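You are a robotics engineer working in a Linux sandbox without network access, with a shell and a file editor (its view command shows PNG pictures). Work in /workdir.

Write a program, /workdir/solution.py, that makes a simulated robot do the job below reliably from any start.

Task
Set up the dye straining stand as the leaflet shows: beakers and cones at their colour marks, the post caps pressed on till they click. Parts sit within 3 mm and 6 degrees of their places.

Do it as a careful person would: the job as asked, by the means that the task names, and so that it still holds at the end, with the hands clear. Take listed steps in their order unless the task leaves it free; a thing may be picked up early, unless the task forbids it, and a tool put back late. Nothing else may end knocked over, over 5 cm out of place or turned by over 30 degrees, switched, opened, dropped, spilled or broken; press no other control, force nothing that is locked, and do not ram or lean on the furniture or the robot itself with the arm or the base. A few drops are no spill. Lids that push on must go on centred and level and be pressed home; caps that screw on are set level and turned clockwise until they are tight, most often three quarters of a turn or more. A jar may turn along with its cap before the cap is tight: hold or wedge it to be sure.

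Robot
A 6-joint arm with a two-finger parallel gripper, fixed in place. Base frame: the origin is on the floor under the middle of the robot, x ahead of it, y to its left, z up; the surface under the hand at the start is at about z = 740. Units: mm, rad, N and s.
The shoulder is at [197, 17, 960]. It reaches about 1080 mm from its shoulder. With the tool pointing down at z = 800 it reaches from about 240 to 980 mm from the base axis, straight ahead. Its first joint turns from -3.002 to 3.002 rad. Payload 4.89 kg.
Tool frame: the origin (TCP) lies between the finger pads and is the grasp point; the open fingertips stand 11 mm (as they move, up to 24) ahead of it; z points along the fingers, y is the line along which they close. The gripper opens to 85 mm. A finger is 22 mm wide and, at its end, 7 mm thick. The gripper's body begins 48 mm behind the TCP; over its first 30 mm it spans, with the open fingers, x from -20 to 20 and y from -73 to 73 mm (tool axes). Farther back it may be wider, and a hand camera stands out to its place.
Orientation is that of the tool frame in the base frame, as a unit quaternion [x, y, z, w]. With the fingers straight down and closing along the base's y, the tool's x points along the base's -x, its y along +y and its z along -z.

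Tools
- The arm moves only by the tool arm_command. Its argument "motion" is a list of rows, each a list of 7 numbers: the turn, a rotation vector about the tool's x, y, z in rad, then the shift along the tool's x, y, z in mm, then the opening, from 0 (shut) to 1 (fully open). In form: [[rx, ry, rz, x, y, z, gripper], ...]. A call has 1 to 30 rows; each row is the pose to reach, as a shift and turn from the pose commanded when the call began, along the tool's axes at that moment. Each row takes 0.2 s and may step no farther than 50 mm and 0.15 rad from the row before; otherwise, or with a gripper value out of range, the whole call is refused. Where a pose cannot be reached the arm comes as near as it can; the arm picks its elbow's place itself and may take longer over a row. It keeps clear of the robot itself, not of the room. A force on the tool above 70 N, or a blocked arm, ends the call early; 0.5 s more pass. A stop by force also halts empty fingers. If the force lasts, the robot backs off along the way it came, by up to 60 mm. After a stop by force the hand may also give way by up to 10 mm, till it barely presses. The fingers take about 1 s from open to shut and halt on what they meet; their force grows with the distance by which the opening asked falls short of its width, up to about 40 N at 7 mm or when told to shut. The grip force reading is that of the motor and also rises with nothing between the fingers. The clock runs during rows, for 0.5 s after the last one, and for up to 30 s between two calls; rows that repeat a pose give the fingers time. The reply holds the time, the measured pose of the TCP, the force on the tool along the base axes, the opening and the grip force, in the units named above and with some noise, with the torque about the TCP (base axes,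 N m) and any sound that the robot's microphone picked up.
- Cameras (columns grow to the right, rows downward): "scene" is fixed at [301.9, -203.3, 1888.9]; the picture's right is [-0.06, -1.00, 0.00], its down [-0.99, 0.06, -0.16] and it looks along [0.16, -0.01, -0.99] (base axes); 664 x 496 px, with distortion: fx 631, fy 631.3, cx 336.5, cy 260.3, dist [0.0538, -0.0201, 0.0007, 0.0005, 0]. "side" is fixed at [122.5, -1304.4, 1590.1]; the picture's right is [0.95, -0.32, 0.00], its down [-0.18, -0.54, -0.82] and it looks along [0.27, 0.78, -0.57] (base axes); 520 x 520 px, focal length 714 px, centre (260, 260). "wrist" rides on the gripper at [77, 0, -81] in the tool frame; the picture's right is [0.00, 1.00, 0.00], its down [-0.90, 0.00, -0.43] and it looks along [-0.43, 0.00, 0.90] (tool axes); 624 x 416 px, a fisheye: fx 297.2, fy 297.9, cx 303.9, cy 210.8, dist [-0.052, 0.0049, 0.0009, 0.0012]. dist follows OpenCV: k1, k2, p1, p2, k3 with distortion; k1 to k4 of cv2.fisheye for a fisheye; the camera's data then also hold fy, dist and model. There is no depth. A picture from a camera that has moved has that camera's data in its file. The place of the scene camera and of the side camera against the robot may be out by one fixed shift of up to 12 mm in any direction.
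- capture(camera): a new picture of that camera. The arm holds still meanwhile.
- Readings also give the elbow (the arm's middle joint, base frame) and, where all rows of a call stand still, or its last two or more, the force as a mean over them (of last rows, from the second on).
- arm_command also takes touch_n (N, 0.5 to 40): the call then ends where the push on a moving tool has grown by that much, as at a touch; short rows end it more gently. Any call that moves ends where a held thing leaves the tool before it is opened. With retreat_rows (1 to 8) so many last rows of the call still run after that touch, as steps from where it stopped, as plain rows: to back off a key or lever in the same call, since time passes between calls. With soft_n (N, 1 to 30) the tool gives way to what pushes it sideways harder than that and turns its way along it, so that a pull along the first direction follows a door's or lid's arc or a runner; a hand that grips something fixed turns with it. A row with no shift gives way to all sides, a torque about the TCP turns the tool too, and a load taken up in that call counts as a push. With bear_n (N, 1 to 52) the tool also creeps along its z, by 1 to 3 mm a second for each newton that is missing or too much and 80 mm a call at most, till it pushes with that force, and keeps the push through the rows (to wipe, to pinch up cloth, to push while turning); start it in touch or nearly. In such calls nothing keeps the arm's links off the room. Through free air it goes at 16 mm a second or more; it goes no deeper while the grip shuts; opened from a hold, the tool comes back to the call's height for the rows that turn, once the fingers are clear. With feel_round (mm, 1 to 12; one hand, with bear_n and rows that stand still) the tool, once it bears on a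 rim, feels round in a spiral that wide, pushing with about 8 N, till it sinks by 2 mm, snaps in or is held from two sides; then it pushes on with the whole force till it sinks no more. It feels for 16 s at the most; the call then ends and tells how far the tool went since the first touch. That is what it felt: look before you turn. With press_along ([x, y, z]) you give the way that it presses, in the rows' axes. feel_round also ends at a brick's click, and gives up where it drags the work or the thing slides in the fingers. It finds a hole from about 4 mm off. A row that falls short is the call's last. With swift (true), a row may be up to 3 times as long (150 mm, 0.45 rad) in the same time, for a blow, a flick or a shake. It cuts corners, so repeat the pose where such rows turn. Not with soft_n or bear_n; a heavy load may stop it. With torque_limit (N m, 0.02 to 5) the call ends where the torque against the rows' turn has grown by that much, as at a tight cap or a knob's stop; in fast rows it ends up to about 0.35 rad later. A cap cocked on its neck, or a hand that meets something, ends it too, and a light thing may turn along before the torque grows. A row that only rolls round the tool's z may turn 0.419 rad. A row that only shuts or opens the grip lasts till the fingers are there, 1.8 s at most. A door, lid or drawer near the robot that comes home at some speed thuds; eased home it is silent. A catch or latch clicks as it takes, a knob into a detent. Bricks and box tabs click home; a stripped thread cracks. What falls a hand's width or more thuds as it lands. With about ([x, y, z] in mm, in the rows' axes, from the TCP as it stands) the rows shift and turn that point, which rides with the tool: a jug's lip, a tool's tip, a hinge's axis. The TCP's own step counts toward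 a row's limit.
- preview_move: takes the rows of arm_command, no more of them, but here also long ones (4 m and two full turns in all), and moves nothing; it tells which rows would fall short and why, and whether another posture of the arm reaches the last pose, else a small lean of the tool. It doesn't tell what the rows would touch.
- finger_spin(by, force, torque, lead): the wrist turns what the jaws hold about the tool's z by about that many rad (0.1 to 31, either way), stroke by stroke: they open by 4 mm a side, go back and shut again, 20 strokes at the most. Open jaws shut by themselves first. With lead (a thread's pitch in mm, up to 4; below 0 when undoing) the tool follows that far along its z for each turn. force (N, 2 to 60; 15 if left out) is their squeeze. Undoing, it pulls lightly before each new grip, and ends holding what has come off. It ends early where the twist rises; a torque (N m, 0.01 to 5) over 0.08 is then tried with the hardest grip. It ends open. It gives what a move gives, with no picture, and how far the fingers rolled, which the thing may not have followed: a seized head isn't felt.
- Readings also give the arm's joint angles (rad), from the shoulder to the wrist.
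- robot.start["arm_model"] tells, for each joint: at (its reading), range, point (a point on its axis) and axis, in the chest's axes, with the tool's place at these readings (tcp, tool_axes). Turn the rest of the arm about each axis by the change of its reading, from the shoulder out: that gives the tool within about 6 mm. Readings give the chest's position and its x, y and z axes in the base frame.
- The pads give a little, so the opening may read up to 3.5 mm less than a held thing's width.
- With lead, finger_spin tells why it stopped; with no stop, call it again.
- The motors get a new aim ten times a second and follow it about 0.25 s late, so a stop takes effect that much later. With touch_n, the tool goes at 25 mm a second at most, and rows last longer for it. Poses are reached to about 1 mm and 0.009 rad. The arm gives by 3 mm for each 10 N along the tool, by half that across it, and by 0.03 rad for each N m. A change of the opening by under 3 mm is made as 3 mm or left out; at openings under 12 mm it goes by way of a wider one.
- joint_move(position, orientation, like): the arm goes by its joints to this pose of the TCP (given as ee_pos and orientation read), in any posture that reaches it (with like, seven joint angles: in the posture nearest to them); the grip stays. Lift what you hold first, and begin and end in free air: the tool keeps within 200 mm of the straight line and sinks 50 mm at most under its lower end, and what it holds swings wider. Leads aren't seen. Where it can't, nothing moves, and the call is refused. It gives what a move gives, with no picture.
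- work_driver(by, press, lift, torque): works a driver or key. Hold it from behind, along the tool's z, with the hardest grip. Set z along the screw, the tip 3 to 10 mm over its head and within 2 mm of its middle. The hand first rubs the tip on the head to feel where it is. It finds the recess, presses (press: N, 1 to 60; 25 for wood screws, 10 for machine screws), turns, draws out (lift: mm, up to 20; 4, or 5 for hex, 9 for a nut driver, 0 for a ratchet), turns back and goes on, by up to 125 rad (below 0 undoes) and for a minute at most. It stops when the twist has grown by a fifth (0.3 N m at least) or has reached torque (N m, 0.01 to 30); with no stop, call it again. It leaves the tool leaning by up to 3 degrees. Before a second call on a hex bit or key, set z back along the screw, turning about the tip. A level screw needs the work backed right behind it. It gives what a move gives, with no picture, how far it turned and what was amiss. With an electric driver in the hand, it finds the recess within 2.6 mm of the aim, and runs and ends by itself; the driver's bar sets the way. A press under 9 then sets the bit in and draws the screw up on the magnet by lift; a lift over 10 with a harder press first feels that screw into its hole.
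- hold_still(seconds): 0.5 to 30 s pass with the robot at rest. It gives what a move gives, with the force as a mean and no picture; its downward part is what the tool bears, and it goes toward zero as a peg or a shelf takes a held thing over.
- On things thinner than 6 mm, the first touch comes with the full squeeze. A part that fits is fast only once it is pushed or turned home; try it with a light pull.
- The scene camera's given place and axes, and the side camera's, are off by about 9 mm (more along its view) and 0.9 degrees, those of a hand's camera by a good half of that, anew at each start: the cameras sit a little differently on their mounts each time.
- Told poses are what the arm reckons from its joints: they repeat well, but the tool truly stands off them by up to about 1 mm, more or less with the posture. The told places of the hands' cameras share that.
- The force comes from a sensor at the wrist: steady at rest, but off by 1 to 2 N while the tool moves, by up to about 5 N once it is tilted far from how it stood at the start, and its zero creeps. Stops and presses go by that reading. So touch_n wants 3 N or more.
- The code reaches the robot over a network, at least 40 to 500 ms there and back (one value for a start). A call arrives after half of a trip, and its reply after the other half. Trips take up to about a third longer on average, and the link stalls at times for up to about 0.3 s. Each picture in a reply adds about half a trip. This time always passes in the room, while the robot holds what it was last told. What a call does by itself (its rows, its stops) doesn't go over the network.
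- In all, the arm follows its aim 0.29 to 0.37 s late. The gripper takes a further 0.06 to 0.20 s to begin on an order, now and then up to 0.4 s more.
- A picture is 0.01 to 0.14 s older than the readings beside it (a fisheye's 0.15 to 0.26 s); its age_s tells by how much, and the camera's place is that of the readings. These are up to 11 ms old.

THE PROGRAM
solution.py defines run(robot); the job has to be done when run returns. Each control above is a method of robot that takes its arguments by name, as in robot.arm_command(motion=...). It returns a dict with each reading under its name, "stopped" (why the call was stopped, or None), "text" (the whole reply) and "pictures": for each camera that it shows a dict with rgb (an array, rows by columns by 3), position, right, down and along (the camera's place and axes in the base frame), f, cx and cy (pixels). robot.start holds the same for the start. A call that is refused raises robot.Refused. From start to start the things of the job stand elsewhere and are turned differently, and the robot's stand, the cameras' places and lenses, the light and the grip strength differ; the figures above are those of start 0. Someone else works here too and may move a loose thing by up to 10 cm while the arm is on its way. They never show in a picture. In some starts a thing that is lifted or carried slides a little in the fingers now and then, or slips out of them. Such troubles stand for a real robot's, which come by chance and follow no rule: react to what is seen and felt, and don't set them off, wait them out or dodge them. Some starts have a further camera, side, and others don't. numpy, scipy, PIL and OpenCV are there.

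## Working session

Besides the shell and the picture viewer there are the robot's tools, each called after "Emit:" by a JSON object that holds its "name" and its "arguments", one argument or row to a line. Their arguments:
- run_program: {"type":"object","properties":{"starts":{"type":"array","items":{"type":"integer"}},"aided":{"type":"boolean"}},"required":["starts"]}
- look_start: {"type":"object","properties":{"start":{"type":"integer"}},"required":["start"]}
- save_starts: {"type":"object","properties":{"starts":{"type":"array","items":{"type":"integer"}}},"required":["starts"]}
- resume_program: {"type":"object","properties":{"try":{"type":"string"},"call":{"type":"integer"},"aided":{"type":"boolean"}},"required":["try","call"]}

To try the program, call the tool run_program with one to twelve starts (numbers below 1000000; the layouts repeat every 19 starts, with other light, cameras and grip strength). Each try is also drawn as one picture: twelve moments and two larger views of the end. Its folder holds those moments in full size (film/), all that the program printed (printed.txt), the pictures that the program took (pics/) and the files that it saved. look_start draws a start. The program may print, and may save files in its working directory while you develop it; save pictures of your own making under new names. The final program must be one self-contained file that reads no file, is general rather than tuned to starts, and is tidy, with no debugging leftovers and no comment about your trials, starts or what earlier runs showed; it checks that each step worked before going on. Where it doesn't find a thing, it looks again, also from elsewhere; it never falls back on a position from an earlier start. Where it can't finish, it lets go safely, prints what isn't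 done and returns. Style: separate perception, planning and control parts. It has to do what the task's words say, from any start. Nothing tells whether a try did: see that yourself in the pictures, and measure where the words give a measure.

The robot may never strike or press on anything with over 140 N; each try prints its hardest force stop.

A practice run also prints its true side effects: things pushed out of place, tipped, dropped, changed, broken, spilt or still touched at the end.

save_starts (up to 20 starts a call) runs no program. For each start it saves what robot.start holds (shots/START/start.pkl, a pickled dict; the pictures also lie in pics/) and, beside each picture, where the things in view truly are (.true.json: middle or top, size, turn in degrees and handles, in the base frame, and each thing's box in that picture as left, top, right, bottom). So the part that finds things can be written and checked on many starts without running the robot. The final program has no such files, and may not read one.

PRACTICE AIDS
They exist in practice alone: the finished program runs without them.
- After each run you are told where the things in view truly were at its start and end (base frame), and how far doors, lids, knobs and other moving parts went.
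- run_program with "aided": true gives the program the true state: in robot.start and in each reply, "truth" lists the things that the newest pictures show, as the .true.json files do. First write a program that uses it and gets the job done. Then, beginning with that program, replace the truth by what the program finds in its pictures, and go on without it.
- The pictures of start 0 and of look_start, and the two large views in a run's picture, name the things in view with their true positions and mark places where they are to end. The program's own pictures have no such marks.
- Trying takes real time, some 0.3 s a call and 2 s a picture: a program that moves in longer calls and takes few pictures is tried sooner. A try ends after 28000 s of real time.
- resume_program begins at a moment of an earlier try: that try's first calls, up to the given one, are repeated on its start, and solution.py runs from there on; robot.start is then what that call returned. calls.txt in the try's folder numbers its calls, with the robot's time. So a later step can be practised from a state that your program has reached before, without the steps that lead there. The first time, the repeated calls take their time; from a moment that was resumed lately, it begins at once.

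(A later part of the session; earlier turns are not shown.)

Emit:
{"name": "run_program", "arguments": {
  "starts": [0,1,6,7,8,9,10,12,14,16],
  "aided": true
}}

```text
start 0: the program ran to its end; ended at 34 s after 20 calls; force stops 0; side effects: none; picture: runs/006_start0/film.png
truly, at the start (base frame, mm): stand base middle [483.0, -240.0, 765.0], turned -90.0 degrees; well plate middle [316.0, 166.0, 755.0], turned -86.0 degrees; bridge middle [348.0, -240.0, 755.0], turned -90.0 degrees; square post middle [551.0, 141.0, 816.0], turned -90.0 degrees; square post middle [551.0, 61.0, 816.0], turned -90.0 degrees; yellow beaker middle [446.0, 63.0, 778.0], turned -90.0 degrees; yellow filter cone middle [549.0, -618.0, 789.0], turned -90.0 degrees; mesh sieve middle [458.0, -445.0, 759.0], turned 30.0 degrees; pink beaker middle [450.0, -54.0, 778.0], turned -90.0 degrees; pink filter cone middle [549.0, -470.0, 789.0], turned -90.0 degrees; mesh sieve middle [439.0, -538.0, 759.0], turned -90.0 degrees; teal beaker middle [426.0, 207.0, 774.0], turned 119.0 degrees; teal filter cone middle [549.0, -544.0, 789.0], turned -90.0 degrees; mesh sieve middle [361.0, -659.0, 759.0], turned 112.0 degrees; pestle middle [559.0, -40.0, 795.0], turned 25.0 degrees; post cap middle [323.0, -475.0, 758.0], turned -180.0 degrees
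truly, at the end (base frame, mm): stand base middle [483.0, -240.0, 765.0], turned -90.0 degrees; well plate middle [316.0, 166.0, 755.0], turned -86.0 degrees; bridge middle [348.0, -240.0, 755.0], turned -90.0 degrees; square post middle [551.0, 141.0, 816.0], turned -90.0 degrees; square post middle [551.0, 61.0, 816.0], turned -90.0 degrees; yellow beaker middle [446.0, 63.0, 778.0], turned -90.0 degrees; yellow filter cone middle [549.0, -618.0, 789.0], turned -90.0 degrees; mesh sieve middle [458.0, -445.0, 759.0], turned 30.0 degrees; pink beaker middle [450.0, -54.0, 778.0], turned -90.0 degrees; pink filter cone middle [549.0, -470.0, 789.0], turned -90.0 degrees; mesh sieve middle [439.0, -538.0, 759.0], turned -90.0 degrees; teal beaker middle [426.0, 207.0, 774.0], turned 119.0 degrees; teal filter cone middle [549.0, -544.0, 789.0], turned -90.0 degrees; mesh sieve middle [361.0, -659.0, 759.0], turned 112.0 degrees; pestle middle [559.0, -40.0, 795.0], turned 25.0 degrees; post cap middle [323.0, -475.0, 758.0], turned -180.0 degrees

start 1: the program ran to its end; ended at 31 s after 20 calls; force stops 0; side effects: none; picture: runs/006_start1/film.png
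truly, at the start (base frame, mm): stand base middle [430.0, -240.0, 765.0], turned -90.0 degrees; well plate middle [331.0, 59.0, 755.0], turned 101.0 degrees; bridge middle [274.0, -227.0, 755.0], turned 102.0 degrees; square post middle [500.0, 140.0, 816.0], turned -90.0 degrees; square post middle [500.0, 60.0, 816.0], turned -90.0 degrees; yellow beaker middle [447.0, 60.0, 778.0], turned 74.0 degrees; yellow filter cone middle [495.0, -619.0, 789.0], turned -90.0 degrees; mesh sieve middle [407.0, -457.0, 759.0], turned -45.0 degrees; pink beaker middle [422.0, -17.0, 778.0], turned -7.0 degrees; pink filter cone middle [495.0, -471.0, 789.0], turned -90.0 degrees; mesh sieve middle [409.0, -556.0, 759.0], turned -22.0 degrees; teal beaker middle [435.0, 181.0, 778.0], turned -74.0 degrees; teal filter cone middle [495.0, -545.0, 789.0], turned -90.0 degrees; mesh sieve middle [398.0, -658.0, 759.0], turned 31.0 degrees; pestle middle [483.0, -57.0, 795.0], turned -80.0 degrees; post cap middle [262.0, -528.0, 758.0], turned -90.0 degrees
truly, at the end (base frame, mm): stand base middle [430.0, -240.0, 765.0], turned -90.0 degrees; well plate middle [331.0, 59.0, 755.0], turned 101.0 degrees; bridge middle [274.0, -227.0, 755.0], turned 102.0 degrees; square post middle [500.0, 140.0, 816.0], turned -90.0 degrees; square post middle [500.0, 60.0, 816.0], turned -90.0 degrees; yellow beaker middle [447.0, 60.0, 778.0], turned 74.0 degrees; yellow filter cone middle [495.0, -619.0, 789.0], turned -90.0 degrees; mesh sieve middle [407.0, -457.0, 759.0], turned -45.0 degrees; pink beaker middle [422.0, -17.0, 778.0], turned -7.0 degrees; pink filter cone middle [495.0, -471.0, 789.0], turned -90.0 degrees; mesh sieve middle [409.0, -556.0, 759.0], turned -22.0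 degrees; teal beaker middle [435.0, 181.0, 778.0], turned -74.0 degrees; teal filter cone middle [495.0, -545.0, 789.0], turned -90.0 degrees; mesh sieve middle [398.0, -658.0, 759.0], turned 31.0 degrees; pestle middle [483.0, -57.0, 795.0], turned -80.0 degrees; post cap middle [262.0, -528.0, 758.0], turned -90.0 degrees

start 6: the program ran to its end; ended at 30 s after 20 calls; force stops 0; side effects: none; picture: runs/006_start6/film.png
truly, at the start (base frame, mm): stand base middle [530.0, -290.0, 765.0], turned -90.0 degrees; well plate middle [370.0, 77.0, 755.0], turned 67.0 degrees; bridge middle [395.0, -290.0, 755.0], turned -90.0 degrees; square post middle [600.0, 90.0, 816.0], turned -90.0 degrees; square post middle [600.0, 10.0, 816.0], turned -90.0 degrees; yellow beaker middle [517.0, 23.0, 778.0], turned -157.0 degrees; yellow filter cone middle [595.0, -669.0, 789.0], turned -90.0 degrees; mesh sieve middle [485.0, -502.0, 759.0], turned -90.0 degrees; pink beaker middle [498.0, -95.0, 778.0], turned 95.0 degrees; pink filter cone middle [595.0, -521.0, 789.0], turned -90.0 degrees; mesh sieve middle [405.0, -682.0, 759.0], turned 93.0 degrees; teal beaker middle [493.0, 140.0, 778.0], turned 79.0 degrees; teal filter cone middle [595.0, -595.0, 789.0], turned -90.0 degrees; mesh sieve middle [514.0, -608.0, 759.0], turned 100.0 degrees; pestle middle [557.0, -51.0, 795.0], turned 36.0 degrees; post cap middle [383.0, -496.0, 758.0], turned -35.0 degrees
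truly, at the end (base frame, mm): stand base middle [530.0, -290.0, 765.0], turned -90.0 degrees; well plate middle [370.0, 77.0, 755.0], turned 67.0 degrees; bridge middle [395.0, -290.0, 755.0], turned -90.0 degrees; square post middle [600.0, 90.0, 816.0], turned -90.0 degrees; square post middle [600.0, 10.0, 816.0], turned -90.0 degrees; yellow beaker middle [517.0, 23.0, 778.0], turned -157.0 degrees; yellow filter cone middle [595.0, -669.0, 789.0], turned -90.0 degrees; mesh sieve middle [485.0, -502.0, 759.0], turned -90.0 degrees; pink beaker middle [498.0, -95.0, 778.0], turned 95.0 degrees; pink filter cone middle [595.0, -521.0, 789.0], turned -90.0 degrees; mesh sieve middle [405.0, -682.0, 759.0], turned 93.0 degrees; teal beaker middle [493.0, 140.0, 778.0], turned 79.0 degrees; teal filter cone middle [595.0, -595.0, 789.0], turned -90.0 degrees; mesh sieve middle [514.0, -608.0, 759.0], turned 100.0 degrees; pestle middle [557.0, -51.0, 795.0], turned 36.0 degrees; post cap middle [383.0, -496.0, 758.0], turned -35.0 degrees

start 7: the program ran to its end; ended at 35 s after 20 calls; force stops 0; side effects: none; picture: runs/006_start7/film.png
truly, at the start (base frame, mm): stand base middle [532.0, -296.0, 765.0], turned -89.0 degrees; well plate middle [366.0, 53.0, 755.0], turned 80.0 degrees; bridge middle [387.0, -286.0, 755.0], turned 103.0 degrees; square post middle [598.0, 85.0, 816.0], turned -89.0 degrees; square post middle [599.0, 5.0, 816.0], turned -89.0 degrees; yellow beaker middle [524.0, 11.0, 778.0], turned -135.0 degrees; yellow filter cone middle [601.0, -674.0, 789.0], turned -89.0 degrees; mesh sieve middle [515.0, -516.0, 759.0], turned 87.0 degrees; pink beaker middle [511.0, -76.0, 778.0], turned 167.0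 degrees; pink filter cone middle [599.0, -526.0, 789.0], turned -89.0 degrees; mesh sieve middle [424.0, -542.0, 759.0], turned -64.0 degrees; teal beaker middle [473.0, 88.0, 778.0], turned -3.0 degrees; teal filter cone middle [600.0, -600.0, 789.0], turned -89.0 degrees; mesh sieve middle [514.0, -708.0, 759.0], turned 71.0 degrees; pestle middle [576.0, -75.0, 795.0], turned -67.0 degrees; post cap middle [359.0, -580.0, 758.0], turned -91.0 degrees
truly, at the end (base frame, mm): stand base middle [532.0, -296.0, 765.0], turned -89.0 degrees; well plate middle [366.0, 53.0, 755.0], turned 80.0 degrees; bridge middle [387.0, -286.0, 755.0], turned 103.0 degrees; square post middle [598.0, 85.0, 816.0], turned -89.0 degrees; square post middle [599.0, 5.0, 816.0], turned -89.0 degrees; yellow beaker middle [524.0, 11.0, 778.0], turned -135.0 degrees; yellow filter cone middle [601.0, -674.0, 789.0], turned -89.0 degrees; mesh sieve middle [515.0, -516.0, 759.0], turned 87.0 degrees; pink beaker middle [511.0, -76.0, 778.0], turned 167.0 degrees; pink filter cone middle [599.0, -526.0, 789.0], turned -89.0 degrees; mesh sieve middle [424.0, -542.0, 759.0], turned -64.0 degrees; teal beaker middle [473.0, 88.0, 778.0], turned -3.0 degrees; teal filter cone middle [600.0, -600.0, 789.0], turned -89.0 degrees; mesh sieve middle [514.0, -708.0, 759.0], turned 71.0 degrees; pestle middle [576.0, -75.0, 795.0], turned -67.0 degrees; post cap middle [359.0, -580.0, 758.0], turned -91.0 degrees

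start 8: the program ran to its end; ended at 31 s after 20 calls; force stops 0; side effects: none; picture: runs/006_start8/film.png
truly, at the start (base frame, mm): stand base middle [532.0, -378.0, 765.0], turned 100.0 degrees; well plate middle [377.0, -16.0, 755.0], turned -93.0 degrees; bridge middle [391.0, -391.0, 755.0], turned -90.0 degrees; square post middle [593.0, -9.0, 816.0], turned -90.0 degrees; square post middle [594.0, -89.0, 816.0], turned -90.0 degrees; yellow beaker middle [489.0, -87.0, 778.0], turned -90.0 degrees; yellow filter cone middle [594.0, -768.0, 789.0], turned -90.0 degrees; mesh sieve middle [483.0, -602.0, 759.0], turned -90.0 degrees; pink beaker middle [517.0, -157.0, 778.0], turned -118.0 degrees; pink filter cone middle [593.0, -620.0, 789.0], turned -90.0 degrees; mesh sieve middle [483.0, -688.0, 759.0], turned -90.0 degrees; teal beaker middle [473.0, -22.0, 778.0], turned 1.0 degrees; teal filter cone middle [593.0, -694.0, 789.0], turned -90.0 degrees; mesh sieve middle [518.0, -766.0, 759.0], turned -97.0 degrees; pestle middle [606.0, -129.0, 795.0], turned -154.0 degrees; post cap middle [307.0, -574.0, 749.0], turned 169.0 degrees
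truly, at the end (base frame, mm): stand base middle [532.0, -378.0, 765.0], turned 100.0 degrees; well plate middle [377.0, -16.0, 755.0], turned -93.0 degrees; bridge middle [391.0, -391.0, 755.0], turned -90.0 degrees; square post middle [593.0, -9.0, 816.0], turned -90.0 degrees; square post middle [594.0, -89.0, 816.0], turned -90.0 degrees; yellow beaker middle [489.0, -87.0, 778.0], turned -90.0 degrees; yellow filter cone middle [594.0, -768.0, 789.0], turned -90.0 degrees; mesh sieve middle [483.0, -602.0, 759.0], turned -90.0 degrees; pink beaker middle [517.0, -157.0, 778.0], turned -118.0 degrees; pink filter cone middle [593.0, -620.0, 789.0], turned -90.0 degrees; mesh sieve middle [483.0, -688.0, 759.0], turned -90.0 degrees; teal beaker middle [473.0, -22.0, 778.0], turned 1.0 degrees; teal filter cone middle [593.0, -694.0, 789.0], turned -90.0 degrees; mesh sieve middle [518.0, -766.0, 759.0], turned -97.0 degrees; pestle middle [606.0, -129.0, 795.0], turned -154.0 degrees; post cap middle [307.0, -574.0, 749.0], turned 169.0 degrees

start 9: the program ran to its end; ended at 32 s after 20 calls; force stops 0; side effects: none; picture: runs/006_start9/film.png
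truly, at the start (base frame, mm): stand base middle [480.0, -190.0, 765.0], turned -90.0 degrees; well plate middle [335.0, 80.0, 755.0], turned -87.0 degrees; bridge middle [345.0, -190.0, 755.0], turned -90.0 degrees; square post middle [550.0, 190.0, 816.0], turned -90.0 degrees; square post middle [550.0, 110.0, 816.0], turned -90.0 degrees; yellow beaker middle [496.0, 131.0, 778.0], turned -176.0 degrees; yellow filter cone middle [545.0, -569.0, 789.0], turned -90.0 degrees; mesh sieve middle [399.0, -389.0, 759.0], turned -166.0 degrees; pink beaker middle [460.0, 14.0, 778.0], turned -87.0 degrees; pink filter cone middle [545.0, -421.0, 789.0], turned -90.0 degrees; mesh sieve middle [435.0, -488.0, 759.0], turned -90.0 degrees; teal beaker middle [473.0, 214.0, 778.0], turned -149.0 degrees; teal filter cone middle [545.0, -495.0, 789.0], turned -90.0 degrees; mesh sieve middle [395.0, -574.0, 759.0], turned 166.0 degrees; pestle middle [449.0, 77.0, 795.0], turned 178.0 degrees; post cap middle [255.0, -438.0, 749.0], turned -148.0 degrees
truly, at the end (base frame, mm): stand base middle [480.0, -190.0, 765.0], turned -90.0 degrees; well plate middle [335.0, 80.0, 755.0], turned -87.0 degrees; bridge middle [345.0, -190.0, 755.0], turned -90.0 degrees; square post middle [550.0, 190.0, 816.0], turned -90.0 degrees; square post middle [550.0, 110.0, 816.0], turned -90.0 degrees; yellow beaker middle [496.0, 131.0, 778.0], turned -176.0 degrees; yellow filter cone middle [545.0, -569.0, 789.0], turned -90.0 degrees; mesh sieve middle [399.0, -389.0, 759.0], turned -166.0 degrees; pink beaker middle [460.0, 14.0, 778.0], turned -87.0 degrees; pink filter cone middle [545.0, -421.0, 789.0], turned -90.0 degrees; mesh sieve middle [435.0, -488.0, 759.0],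 turned -90.0 degrees; teal beaker middle [473.0, 214.0, 778.0], turned -149.0 degrees; teal filter cone middle [545.0, -495.0, 789.0], turned -90.0 degrees; mesh sieve middle [395.0, -574.0, 759.0], turned 166.0 degrees; pestle middle [449.0, 77.0, 795.0], turned 178.0 degrees; post cap middle [255.0, -438.0, 749.0], turned -148.0 degrees

start 10: the program ran to its end; ended at 30 s after 20 calls; force stops 0; side effects: none; picture: runs/006_start10/film.png
truly, at the start (base frame, mm): stand base middle [530.0, -240.0, 765.0], turned -90.0 degrees; well plate middle [358.0, 82.0, 755.0], turned 94.0 degrees; bridge middle [345.0, -211.0, 754.0], turned -89.0 degrees; square post middle [600.0, 140.0, 816.0], turned -90.0 degrees; square post middle [600.0, 60.0, 816.0], turned -90.0 degrees; yellow beaker middle [450.0, 75.0, 778.0], turned -46.0 degrees; yellow filter cone middle [595.0, -619.0, 789.0], turned -90.0 degrees; mesh sieve middle [485.0, -452.0, 759.0], turned -90.0 degrees; pink beaker middle [535.0, 38.0, 778.0], turned 65.0 degrees; pink filter cone middle [595.0, -471.0, 789.0], turned -90.0 degrees; mesh sieve middle [514.0, -571.0, 759.0], turned 17.0 degrees; teal beaker middle [492.0, 180.0, 778.0], turned 66.0 degrees; teal filter cone middle [595.0, -545.0, 789.0], turned -90.0 degrees; mesh sieve middle [397.0, -628.0, 759.0], turned 105.0 degrees; pestle middle [470.0, -46.0, 795.0], turned 25.0 degrees; post cap middle [395.0, -480.0, 758.0], turned -90.0 degrees
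truly, at the end (base frame, mm): stand base middle [530.0, -240.0, 765.0], turned -90.0 degrees; well plate middle [358.0, 82.0, 755.0], turned 94.0 degrees; bridge middle [345.0, -211.0, 754.0], turned -89.0 degrees; square post middle [600.0, 140.0, 816.0], turned -90.0 degrees; square post middle [600.0, 60.0, 816.0], turned -90.0 degrees; yellow beaker middle [450.0, 75.0, 778.0], turned -46.0 degrees; yellow filter cone middle [595.0, -619.0, 789.0], turned -90.0 degrees; mesh sieve middle [485.0, -452.0, 759.0], turned -90.0 degrees; pink beaker middle [535.0, 38.0, 778.0], turned 65.0 degrees; pink filter cone middle [595.0, -471.0, 789.0], turned -90.0 degrees; mesh sieve middle [514.0, -571.0, 759.0], turned 17.0 degrees; teal beaker middle [492.0, 180.0, 778.0], turned 66.0 degrees; teal filter cone middle [595.0, -545.0, 789.0], turned -90.0 degrees; mesh sieve middle [397.0, -628.0, 759.0], turned 105.0 degrees; pestle middle [470.0, -46.0, 795.0], turned 25.0 degrees; post cap middle [395.0, -480.0, 758.0], turned -90.0 degrees

start 12: the program ran to its end; ended at 31 s after 20 calls; force stops 0; side effects: none; picture: runs/006_start12/film.png
truly, at the start (base frame, mm): stand base middle [580.0, -390.0, 765.0], turned -90.0 degrees; well plate middle [461.0, -5.0, 755.0], turned -86.0 degrees; bridge middle [445.0, -390.0, 755.0], turned -90.0 degrees; square post middle [650.0, -10.0, 816.0], turned -90.0 degrees; square post middle [650.0, -90.0, 816.0], turned -90.0 degrees; yellow beaker middle [577.0, -44.0, 778.0], turned 32.0 degrees; yellow filter cone middle [645.0, -769.0, 789.0], turned -90.0 degrees; mesh sieve middle [561.0, -606.0, 759.0], turned 74.0 degrees; pink beaker middle [589.0, -127.0, 778.0], turned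 -40.0 degrees; pink filter cone middle [645.0, -621.0, 789.0], turned -90.0 degrees; mesh sieve middle [535.0, -688.0, 759.0], turned -90.0 degrees; teal beaker middle [566.0, 57.0, 774.0], turned 141.0 degrees; teal filter cone middle [645.0, -695.0, 789.0], turned -90.0 degrees; mesh sieve middle [491.0, -800.0, 759.0], turned -88.0 degrees; pestle middle [624.0, -195.0, 795.0], turned -133.0 degrees; post cap middle [420.0, -609.0, 758.0], turned -175.0 degrees
truly, at the end (base frame, mm): stand base middle [580.0, -390.0, 765.0], turned -90.0 degrees; well plate middle [461.0, -5.0, 755.0], turned -86.0 degrees; bridge middle [445.0, -390.0, 755.0], turned -90.0 degrees; square post middle [650.0, -10.0, 816.0], turned -90.0 degrees; square post middle [650.0, -90.0, 816.0], turned -90.0 degrees; yellow beaker middle [577.0, -44.0, 778.0], turned 32.0 degrees; yellow filter cone middle [645.0, -769.0, 789.0], turned -90.0 degrees; mesh sieve middle [561.0, -606.0, 759.0], turned 74.0 degrees; pink beaker middle [589.0, -127.0, 778.0], turned -40.0 degrees; pink filter cone middle [645.0, -621.0, 789.0], turned -90.0 degrees; mesh sieve middle [535.0, -688.0, 759.0], turned -90.0 degrees; teal beaker middle [566.0, 57.0, 774.0], turned 141.0 degrees; teal filter cone middle [645.0, -695.0, 789.0], turned -90.0 degrees; mesh sieve middle [491.0, -800.0, 759.0], turned -88.0 degrees; pestle middle [624.0, -195.0, 795.0], turned -133.0 degrees; post cap middle [420.0, -609.0, 758.0], turned -175.0 degrees

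start 14: the program ran to its end; ended at 29 s after 20 calls; force stops 0; side effects: none; picture: runs/006_start14/film.png
truly, at the start (base frame, mm): stand base middle [421.0, -242.0, 765.0], turned -89.0 degrees; well plate middle [244.0, 83.0, 755.0], turned 79.0 degrees; bridge middle [286.0, -246.0, 755.0], turned -89.0 degrees; square post middle [481.0, 139.0, 816.0], turned -89.0 degrees; square post middle [483.0, 59.0, 816.0], turned -89.0 degrees; yellow beaker middle [378.0, 60.0, 778.0], turned -89.0 degrees; yellow filter cone middle [495.0, -620.0, 789.0], turned -89.0 degrees; mesh sieve middle [376.0, -469.0, 759.0], turned -1.0 degrees; pink beaker middle [395.0, -45.0, 778.0], turned 46.0 degrees; pink filter cone middle [492.0, -472.0, 789.0], turned -89.0 degrees; mesh sieve middle [362.0, -549.0, 759.0], turned -169.0 degrees; teal beaker middle [354.0, 144.0, 778.0], turned 12.0 degrees; teal filter cone middle [493.0, -546.0, 789.0], turned -89.0 degrees; mesh sieve middle [336.0, -641.0, 759.0], turned 54.0 degrees; pestle middle [485.0, -26.0, 795.0], turned -89.0 degrees; post cap middle [268.0, -479.0, 758.0], turned 118.0 degrees
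truly, at the end (base frame, mm): stand base middle [421.0, -242.0, 765.0], turned -89.0 degrees; well plate middle [244.0, 83.0, 755.0], turned 79.0 degrees; bridge middle [286.0, -246.0, 755.0], turned -89.0 degrees; square post middle [481.0, 139.0, 816.0], turned -89.0 degrees; square post middle [483.0, 59.0, 816.0], turned -89.0 degrees; yellow beaker middle [378.0, 60.0, 778.0], turned -89.0 degrees; yellow filter cone middle [495.0, -620.0, 789.0], turned -89.0 degrees; mesh sieve middle [376.0, -469.0, 759.0], turned -1.0 degrees; pink beaker middle [395.0, -45.0, 778.0], turned 46.0 degrees; pink filter cone middle [492.0, -472.0, 789.0], turned -89.0 degrees; mesh sieve middle [362.0, -549.0, 759.0], turned -169.0 degrees; teal beaker middle [354.0, 144.0, 778.0], turned 12.0 degrees; teal filter cone middle [493.0, -546.0, 789.0], turned -89.0 degrees; mesh sieve middle [336.0, -641.0, 759.0], turned 54.0 degrees; pestle middle [485.0, -26.0, 795.0], turned -89.0 degrees; post cap middle [268.0, -479.0, 758.0], turned 118.0 degrees

start 16: the program ran to its end; ended at 29 s after 20 calls; force stops 0; side effects: none; picture: runs/006_start16/film.png
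truly, at the start (base frame, mm): stand base middle [584.0, -194.0, 765.0], turned -91.0 degrees; well plate middle [423.0, 193.0, 755.0], turned 79.0 degrees; bridge middle [429.0, -111.0, 755.0], turned -94.0 degrees; square post middle [659.0, 185.0, 816.0], turned -91.0 degrees; square post middle [658.0, 105.0, 816.0], turned -91.0 degrees; yellow beaker middle [570.0, 128.0, 778.0], turned -178.0 degrees; yellow filter cone middle [643.0, -574.0, 789.0], turned -91.0 degrees; mesh sieve middle [536.0, -405.0, 759.0], turned -91.0 degrees; pink beaker middle [565.0, 7.0, 778.0], turned 105.0 degrees; pink filter cone middle [645.0, -426.0, 789.0], turned -91.0 degrees; mesh sieve middle [542.0, -557.0, 759.0], turned -88.0 degrees; teal beaker middle [547.0, 250.0, 775.0], turned -123.0 degrees; teal filter cone middle [644.0, -500.0, 789.0], turned -91.0 degrees; mesh sieve middle [463.0, -608.0, 759.0], turned 69.0 degrees; pestle middle [651.0, 61.0, 795.0], turned 175.0 degrees; post cap middle [360.0, -396.0, 749.0], turned 103.0 degrees
truly, at the end (base frame, mm): stand base middle [584.0, -194.0, 765.0], turned -91.0 degrees; well plate middle [423.0, 193.0, 755.0], turned 79.0 degrees; bridge middle [429.0, -111.0, 755.0], turned -94.0 degrees; square post middle [659.0, 185.0, 816.0], turned -91.0 degrees; square post middle [658.0, 105.0, 816.0], turned -91.0 degrees; yellow beaker middle [570.0, 128.0, 778.0], turned -178.0 degrees; yellow filter cone middle [643.0, -574.0, 789.0], turned -91.0 degrees; mesh sieve middle [536.0, -405.0, 759.0], turned -91.0 degrees; pink beaker middle [565.0, 7.0, 778.0], turned 105.0 degrees; pink filter cone middle [645.0, -426.0, 789.0], turned -91.0 degrees; mesh sieve middle [542.0, -557.0, 759.0], turned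 -88.0 degrees; teal beaker middle [547.0, 250.0, 775.0], turned -123.0 degrees; teal filter cone middle [644.0, -500.0, 789.0], turned -91.0 degrees; mesh sieve middle [463.0, -608.0, 759.0], turned 69.0 degrees; pestle middle [651.0, 61.0, 795.0], turned 175.0 degrees; post cap middle [360.0, -396.0, 749.0], turned 103.0 degrees
```

```bash
cd /workdir && ls -la src tmp runs | head -80 && wc -l src/*.py && cat src/a_geometry.py src/b_shapes.py
```

```text
runs:
total 68
drwxr-xr-x 17 agent agent 4096 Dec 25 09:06 .
drwxr-xr-x  8 agent agent 4096 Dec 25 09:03 ..
drwxr-xr-x  3 agent agent 4096 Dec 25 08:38 002_start1
drwxr-xr-x  4 agent agent 4096 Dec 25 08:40 003_start0
drwxr-xr-x  4 agent agent 4096 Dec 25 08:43 004_start0
drwxr-xr-x  4 agent agent 4096 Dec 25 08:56 005_start10
drwxr-xr-x  4 agent agent 4096 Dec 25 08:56 005_start8
drwxr-xr-x  4 agent agent 4096 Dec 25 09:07 006_start0
drwxr-xr-x  4 agent agent 4096 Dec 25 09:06 006_start1
drwxr-xr-x  4 agent agent 4096 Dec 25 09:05 006_start10
drwxr-xr-x  4 agent agent 4096 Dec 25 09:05 006_start12
drwxr-xr-x  4 agent agent 4096 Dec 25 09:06 006_start14
drwxr-xr-x  4 agent agent 4096 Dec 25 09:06 006_start16
drwxr-xr-x  4 agent agent 4096 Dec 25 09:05 006_start6
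drwxr-xr-x  4 agent agent 4096 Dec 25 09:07 006_start7
drwxr-xr-x  4 agent agent 4096 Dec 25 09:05 006_start8
drwxr-xr-x  4 agent agent 4096 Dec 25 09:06 006_start9

src:
total 48
drwxr-xr-x 2 agent agent  4096 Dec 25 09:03 .
drwxr-xr-x 8 agent agent  4096 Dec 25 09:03 ..
-rw-r--r-- 1 agent agent  2516 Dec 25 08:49 a_geometry.py
-rw-r--r-- 1 agent agent  6715 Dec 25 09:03 b_shapes.py
-rw-r--r-- 1 agent agent  5685 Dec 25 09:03 c_kit.py
-rw-r--r-- 1 agent agent 13000 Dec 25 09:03 d_measure.py
-rw-r--r-- 1 agent agent  2654 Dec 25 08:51 g_arm.py

tmp:
total 21680
drwxr-xr-x 2 agent agent    4096 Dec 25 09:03 .
drwxr-xr-x 8 agent agent    4096 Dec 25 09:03 ..
-rw-r--r-- 1 agent agent  570235 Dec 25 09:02 a.png
-rw-r--r-- 1 agent agent 1808728 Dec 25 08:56 b.png
-rw-r--r-- 1 agent agent 3055175 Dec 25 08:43 c.png
-rw-r--r-- 1 agent agent    1094 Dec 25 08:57 cal.pkl
-rw-r--r-- 1 agent agent     747 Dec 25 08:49 cal0.pkl
-rw-r--r-- 1 agent agent     259 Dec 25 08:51 devhead.py
-rw-r--r-- 1 agent agent    3888 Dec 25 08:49 dims.py
-rw-r--r-- 1 agent agent    2386 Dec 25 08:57 dims2.py
-rw-r--r-- 1 agent agent    1254 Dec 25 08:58 dims3.py
-rw-r--r-- 1 agent agent    3654 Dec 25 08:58 dims4.py
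-rw-r--r-- 1 agent agent    2312 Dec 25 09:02 dims5.py
-rw-r--r-- 1 agent agent    1765 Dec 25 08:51 explore2.py
-rw-r--r-- 1 agent agent     694 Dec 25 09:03 explore3.py
-rw-r--r-- 1 agent agent 1640547 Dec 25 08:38 leaf0.png
-rw-r--r-- 1 agent agent 3172603 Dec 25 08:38 m0.png
-rw-r--r-- 1 agent agent 3240600 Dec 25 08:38 m12.png
-rw-r--r-- 1 agent agent  544943 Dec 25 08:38 m18.png
-rw-r--r-- 1 agent agent 3086719 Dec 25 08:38 m6.png
-rw-r--r-- 1 agent agent     660 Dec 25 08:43 mont.py
-rw-r--r-- 1 agent agent     481 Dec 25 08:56 q.py
-rw-r--r-- 1 agent agent 1408833 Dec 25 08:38 s0.png
-rw-r--r-- 1 agent agent     369 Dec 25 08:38 truth.py
-rw-r--r-- 1 agent agent 3588957 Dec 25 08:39 w.png
   90 src/a_geometry.py
  126 src/b_shapes.py
  134 src/c_kit.py
  277 src/d_measure.py
   72 src/g_arm.py
  699 total
"""Assembles the dye straining stand with one arm and its hand camera.

The file has five parts: geometry, the kit's shapes, perception, planning and control.
Lengths are in mm, poses are 4 x 4 matrices in the robot's base frame.
"""
import time
from dataclasses import dataclass

import cv2
import numpy as np
from scipy.spatial.transform import Rotation

# ======================================================================================
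# Geometry
# ======================================================================================

X, Y, Z = np.eye(3)


def unit(v):
    return v / np.maximum(np.linalg.norm(v, axis=-1, keepdims=True), 1e-9)


def dot(a, b):
    return np.einsum("...i,...i->...", a, b)


def pose(place=(0, 0, 0), axes=np.eye(3)):
    out = np.eye(4)
    out[:3, :3], out[:3, 3] = axes, place
    return out


def turn(axis, degrees):
    return pose(axes=Rotation.from_rotvec(np.radians(degrees) * unit(np.array(axis, float))).as_matrix())


def shift(x=0.0, y=0.0, z=0.0):
    return pose((x, y, z))


def inverse(frame):
    return pose(-frame[:3, :3].T @ frame[:3, 3], frame[:3, :3].T)


def apply(frame, points):
    return np.asarray(points, float) @ frame[:3, :3].T + frame[:3, 3]


def rotation_vector(frame):
    return Rotation.from_matrix(frame[:3, :3]).as_rotvec()


def nudged(frame, step, about):
    """The frame shifted by step[:3] and turned by step[3:] about a point."""
    axes = Rotation.from_rotvec(step[3:]).as_matrix()
    return pose(about + step[:3] - axes @ about, axes) @ frame


def angle(a, b):
    return np.degrees(np.arccos(np.clip(unit(a) @ unit(b), -1, 1)))


def heading(vector):
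    return np.degrees(np.arctan2(vector[1], vector[0]))


def aligning(a, b):
    """The smallest turn that takes direction a to direction b."""
    axis = np.cross(a, b)
    if np.linalg.norm(axis) < 1e-9:
        axis = np.cross(a, X if abs(a[0]) < 0.9 else Y)
    return turn(axis, angle(a, b))


def between(a, b, share):
    """The pose that lies that share of the way from a to b."""
    part = Rotation.from_rotvec(share * rotation_vector(inverse(a) @ b)).as_matrix()
    return pose(a[:3, 3] + share * (b[:3, 3] - a[:3, 3]), a[:3, :3] @ part)


def box_distance(points, middle, half):
    gap = np.abs(points - middle) - half
    return np.linalg.norm(np.maximum(gap, 0), axis=-1) + np.minimum(gap.max(axis=-1), 0)


def circle(count):
    a = (np.arange(count) + 0.5) * 2 * np.pi / count
    return np.stack([np.cos(a), np.sin(a), np.zeros(count)], axis=1)


# ======================================================================================
# The kit's shapes
# ======================================================================================

# A cue weighs red, green and blue so that it is higher on a thing than beside it.
LIGHT = np.array([0.33, 0.34, 0.33])
WOOD = np.array([1.0, 0.0, -0.9])
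CUES = {"yellow": np.array([0.4, 0.5, -0.9]), "pink": np.array([0.6, -0.8, 0.2]),
        "teal": np.array([-0.9, 0.45, 0.45])}
SPACING = 2.5
EDGE, PAINT, RIDGE = 0, 1, 2


class Shape:
    """A rigid thing: the edges that show in a picture, its solid and points on its skin.

    Each edge sample holds its place, its tangent, and for both faces that meet there
    the outward normal and the way into that face.
    """

    def __init__(self, name, cue, height, symmetry=0, top=1, wall=None, contrast=0.2, translucent=False):
        """Symmetry counts the like turns about z (0: round). Top and wall say whether these
        faces are lighter (1) or darker (-1) than the ground; with no wall, only tops give edges."""
        self.name, self.cue, self.height, self.symmetry = name, cue, height, symmetry
        self.top, self.wall, self.contrast, self.translucent = top, wall, contrast, translucent
        self.middle = np.array([0, 0, height / 2])
        self.samples, self.limbs, self.solids, self.hollows, self.skin = [], [], [], [], []

    def add_edge(self, place, tangent, normals, ways, kind=EDGE, cue=None):
        fields = (place, tangent, *normals, *ways, self.cue if cue is None else cue, (kind, 0, 0))
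        self.samples.append(np.stack([np.broadcast_to(f, place.shape) for f in fields], axis=1))

    def add_line(self, a, b, normals, ways, **look):
        a, b = np.array(a, float), np.array(b, float)
        length = np.linalg.norm(b - a)
        along = np.linspace(1.5, length - 1.5, max(2, int(length / SPACING)))
        self.add_edge(a + along[:, None] * unit(b - a), unit(b - a), normals, ways, **look)

    def add_ring(self, centre, radius, normals, ways, **look):
        """Normals and ways are given as (outward, upward)."""
        out = circle(max(20, int(2 * np.pi * radius / SPACING)))
        normals, ways = ([r * out + z * Z for r, z in pairs] for pairs in (normals, ways))
        self.add_edge(centre + radius * out, np.cross(Z, out), normals, ways, **look)

    def add_box(self, middle, half, edges=True, mesh=5.0):
        middle, half = np.array(middle, float), np.array(half, float)
        self.solids.append(lambda p: box_distance(p, middle, half))
        grid = np.stack(np.meshgrid(*[np.linspace(-h, h, int(2 * h / mesh) + 2) for h in half]), -1).reshape(-1, 3)
        self.skin.append(middle + grid[box_distance(grid, 0, half) > -1e-6])
        for k in range(3 if edges else 0):
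            along, first, second = np.roll(np.eye(3), -k, axis=0)
            for a in (first, -first):
                for b in (second, -second):
                    corner = middle + (a + b) * half
                    self.add_line(corner - along * half, corner + along * half, (a, b), (-b, -a))

    def add_bore(self, x, y, radius, low, high, edges=True):
        def distance(p):
            return np.maximum(np.hypot(p[..., 0] - x, p[..., 1] - y) - radius, low - p[..., 2])
        self.hollows.append(distance)
        if edges:
            self.add_ring((x, y, high), radius, ((0, 1), (-1, 0)), ((1, 0), (0, -1)))

    def add_mark(self, x, y, z, half, cue):
        middle, half = np.array([x, y, z], float), np.array([*half, 0.0])
        for out, along in ((X, Y), (-X, Y), (Y, X), (-Y, X)):
            self.add_line(middle + (out - along) * half, middle + (out + along) * half,
                          (Z, Z), (-out, out), kind=PAINT, cue=cue)

    def add_turned(self, profile, rings=(), limbs=(), at=(0, 0), cue=None):
        """A solid of revolution. Its (radius, height) profile runs counter-clockwise."""
        profile, centre = np.array(profile, float), np.array([*at, 0.0])
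        sides = np.roll(profile, -1, axis=0) - profile
        ways = unit(sides)
        normals = ways[:, ::-1] * (1, -1)
        for k in rings:
            self.add_ring(centre + profile[k, 1] * Z, profile[k, 0], (normals[k - 1], normals[k]),
                          (-ways[k - 1], ways[k]), cue=cue)
        for k in limbs:
            self.add_limb(profile[k], profile[k] + sides[k], centre, cue)
        for start, side in zip(profile, sides):
            for radius, z in np.linspace(start, start + side, int(np.linalg.norm(side) / 4) + 2)[:-1]:
                if radius > 0:
                    self.skin.append(centre + z * Z + radius * circle(max(8, int(1.5 * radius))))
        self.solids.append(turned_distance(profile, centre))

    def add_limb(self, start, end, centre=np.zeros(3), cue=None):
        """A round wall, whose outline depends on where it is seen from."""
        start, end = np.array(start, float), np.array(end, float)
        length = np.linalg.norm(end - start)
        way = (end - start) / length
        for along in np.linspace(1, length - 1, max(2, int(length / 1.5))):
            self.limbs.append([*centre[:2], *(start + along * way), *way, *(self.cue if cue is None else cue)])

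    def finish(self):
        self.samples = np.concatenate(self.samples or [np.zeros((0, 8, 3))])
        self.limbs = np.array(self.limbs).reshape(-1, 9)
        self.skin = np.concatenate(self.skin)
        self.skin = self.skin[self.distance(self.skin) < 0.5]
        self.radius = np.linalg.norm(self.skin - self.middle, axis=1).max()
        return self

    def distance(self, points):
        out = np.min([solid(points) for solid in self.solids], axis=0)
        for hollow in self.hollows:
            out = np.maximum(out, -hollow(points))
        return out


def turned_distance(profile, centre, cell=0.2, border=6.0):
    """The signed distance to a solid of revolution, tabulated over radius and height."""
    low = np.array([0, profile[:, 1].min() - border])
    count = np.ceil((profile.max(axis=0) + border - low) / cell).astype(int)
    inside = np.zeros(count[::-1], np.uint8)
    cv2.fillPoly(inside, [np.round((profile - low) / cell).astype(np.int32)], 1)
    table = cell * (cv2.distanceTransform(1 - inside, cv2.DIST_L2, 5) - cv2.distanceTransform(inside, cv2.DIST_L2, 5))

    def distance(points):
        flat = np.stack([np.hypot(points[..., 0] - centre[0], points[..., 1] - centre[1]), points[..., 2]], -1)
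        index = (flat - low) / cell
        held = np.clip(index, 0, count - 1)
        near = table[(held[..., 1] + 0.5).astype(int), (held[..., 0] + 0.5).astype(int)]
        return near + cell * np.linalg.norm(index - held, axis=-1)
    return distance
```

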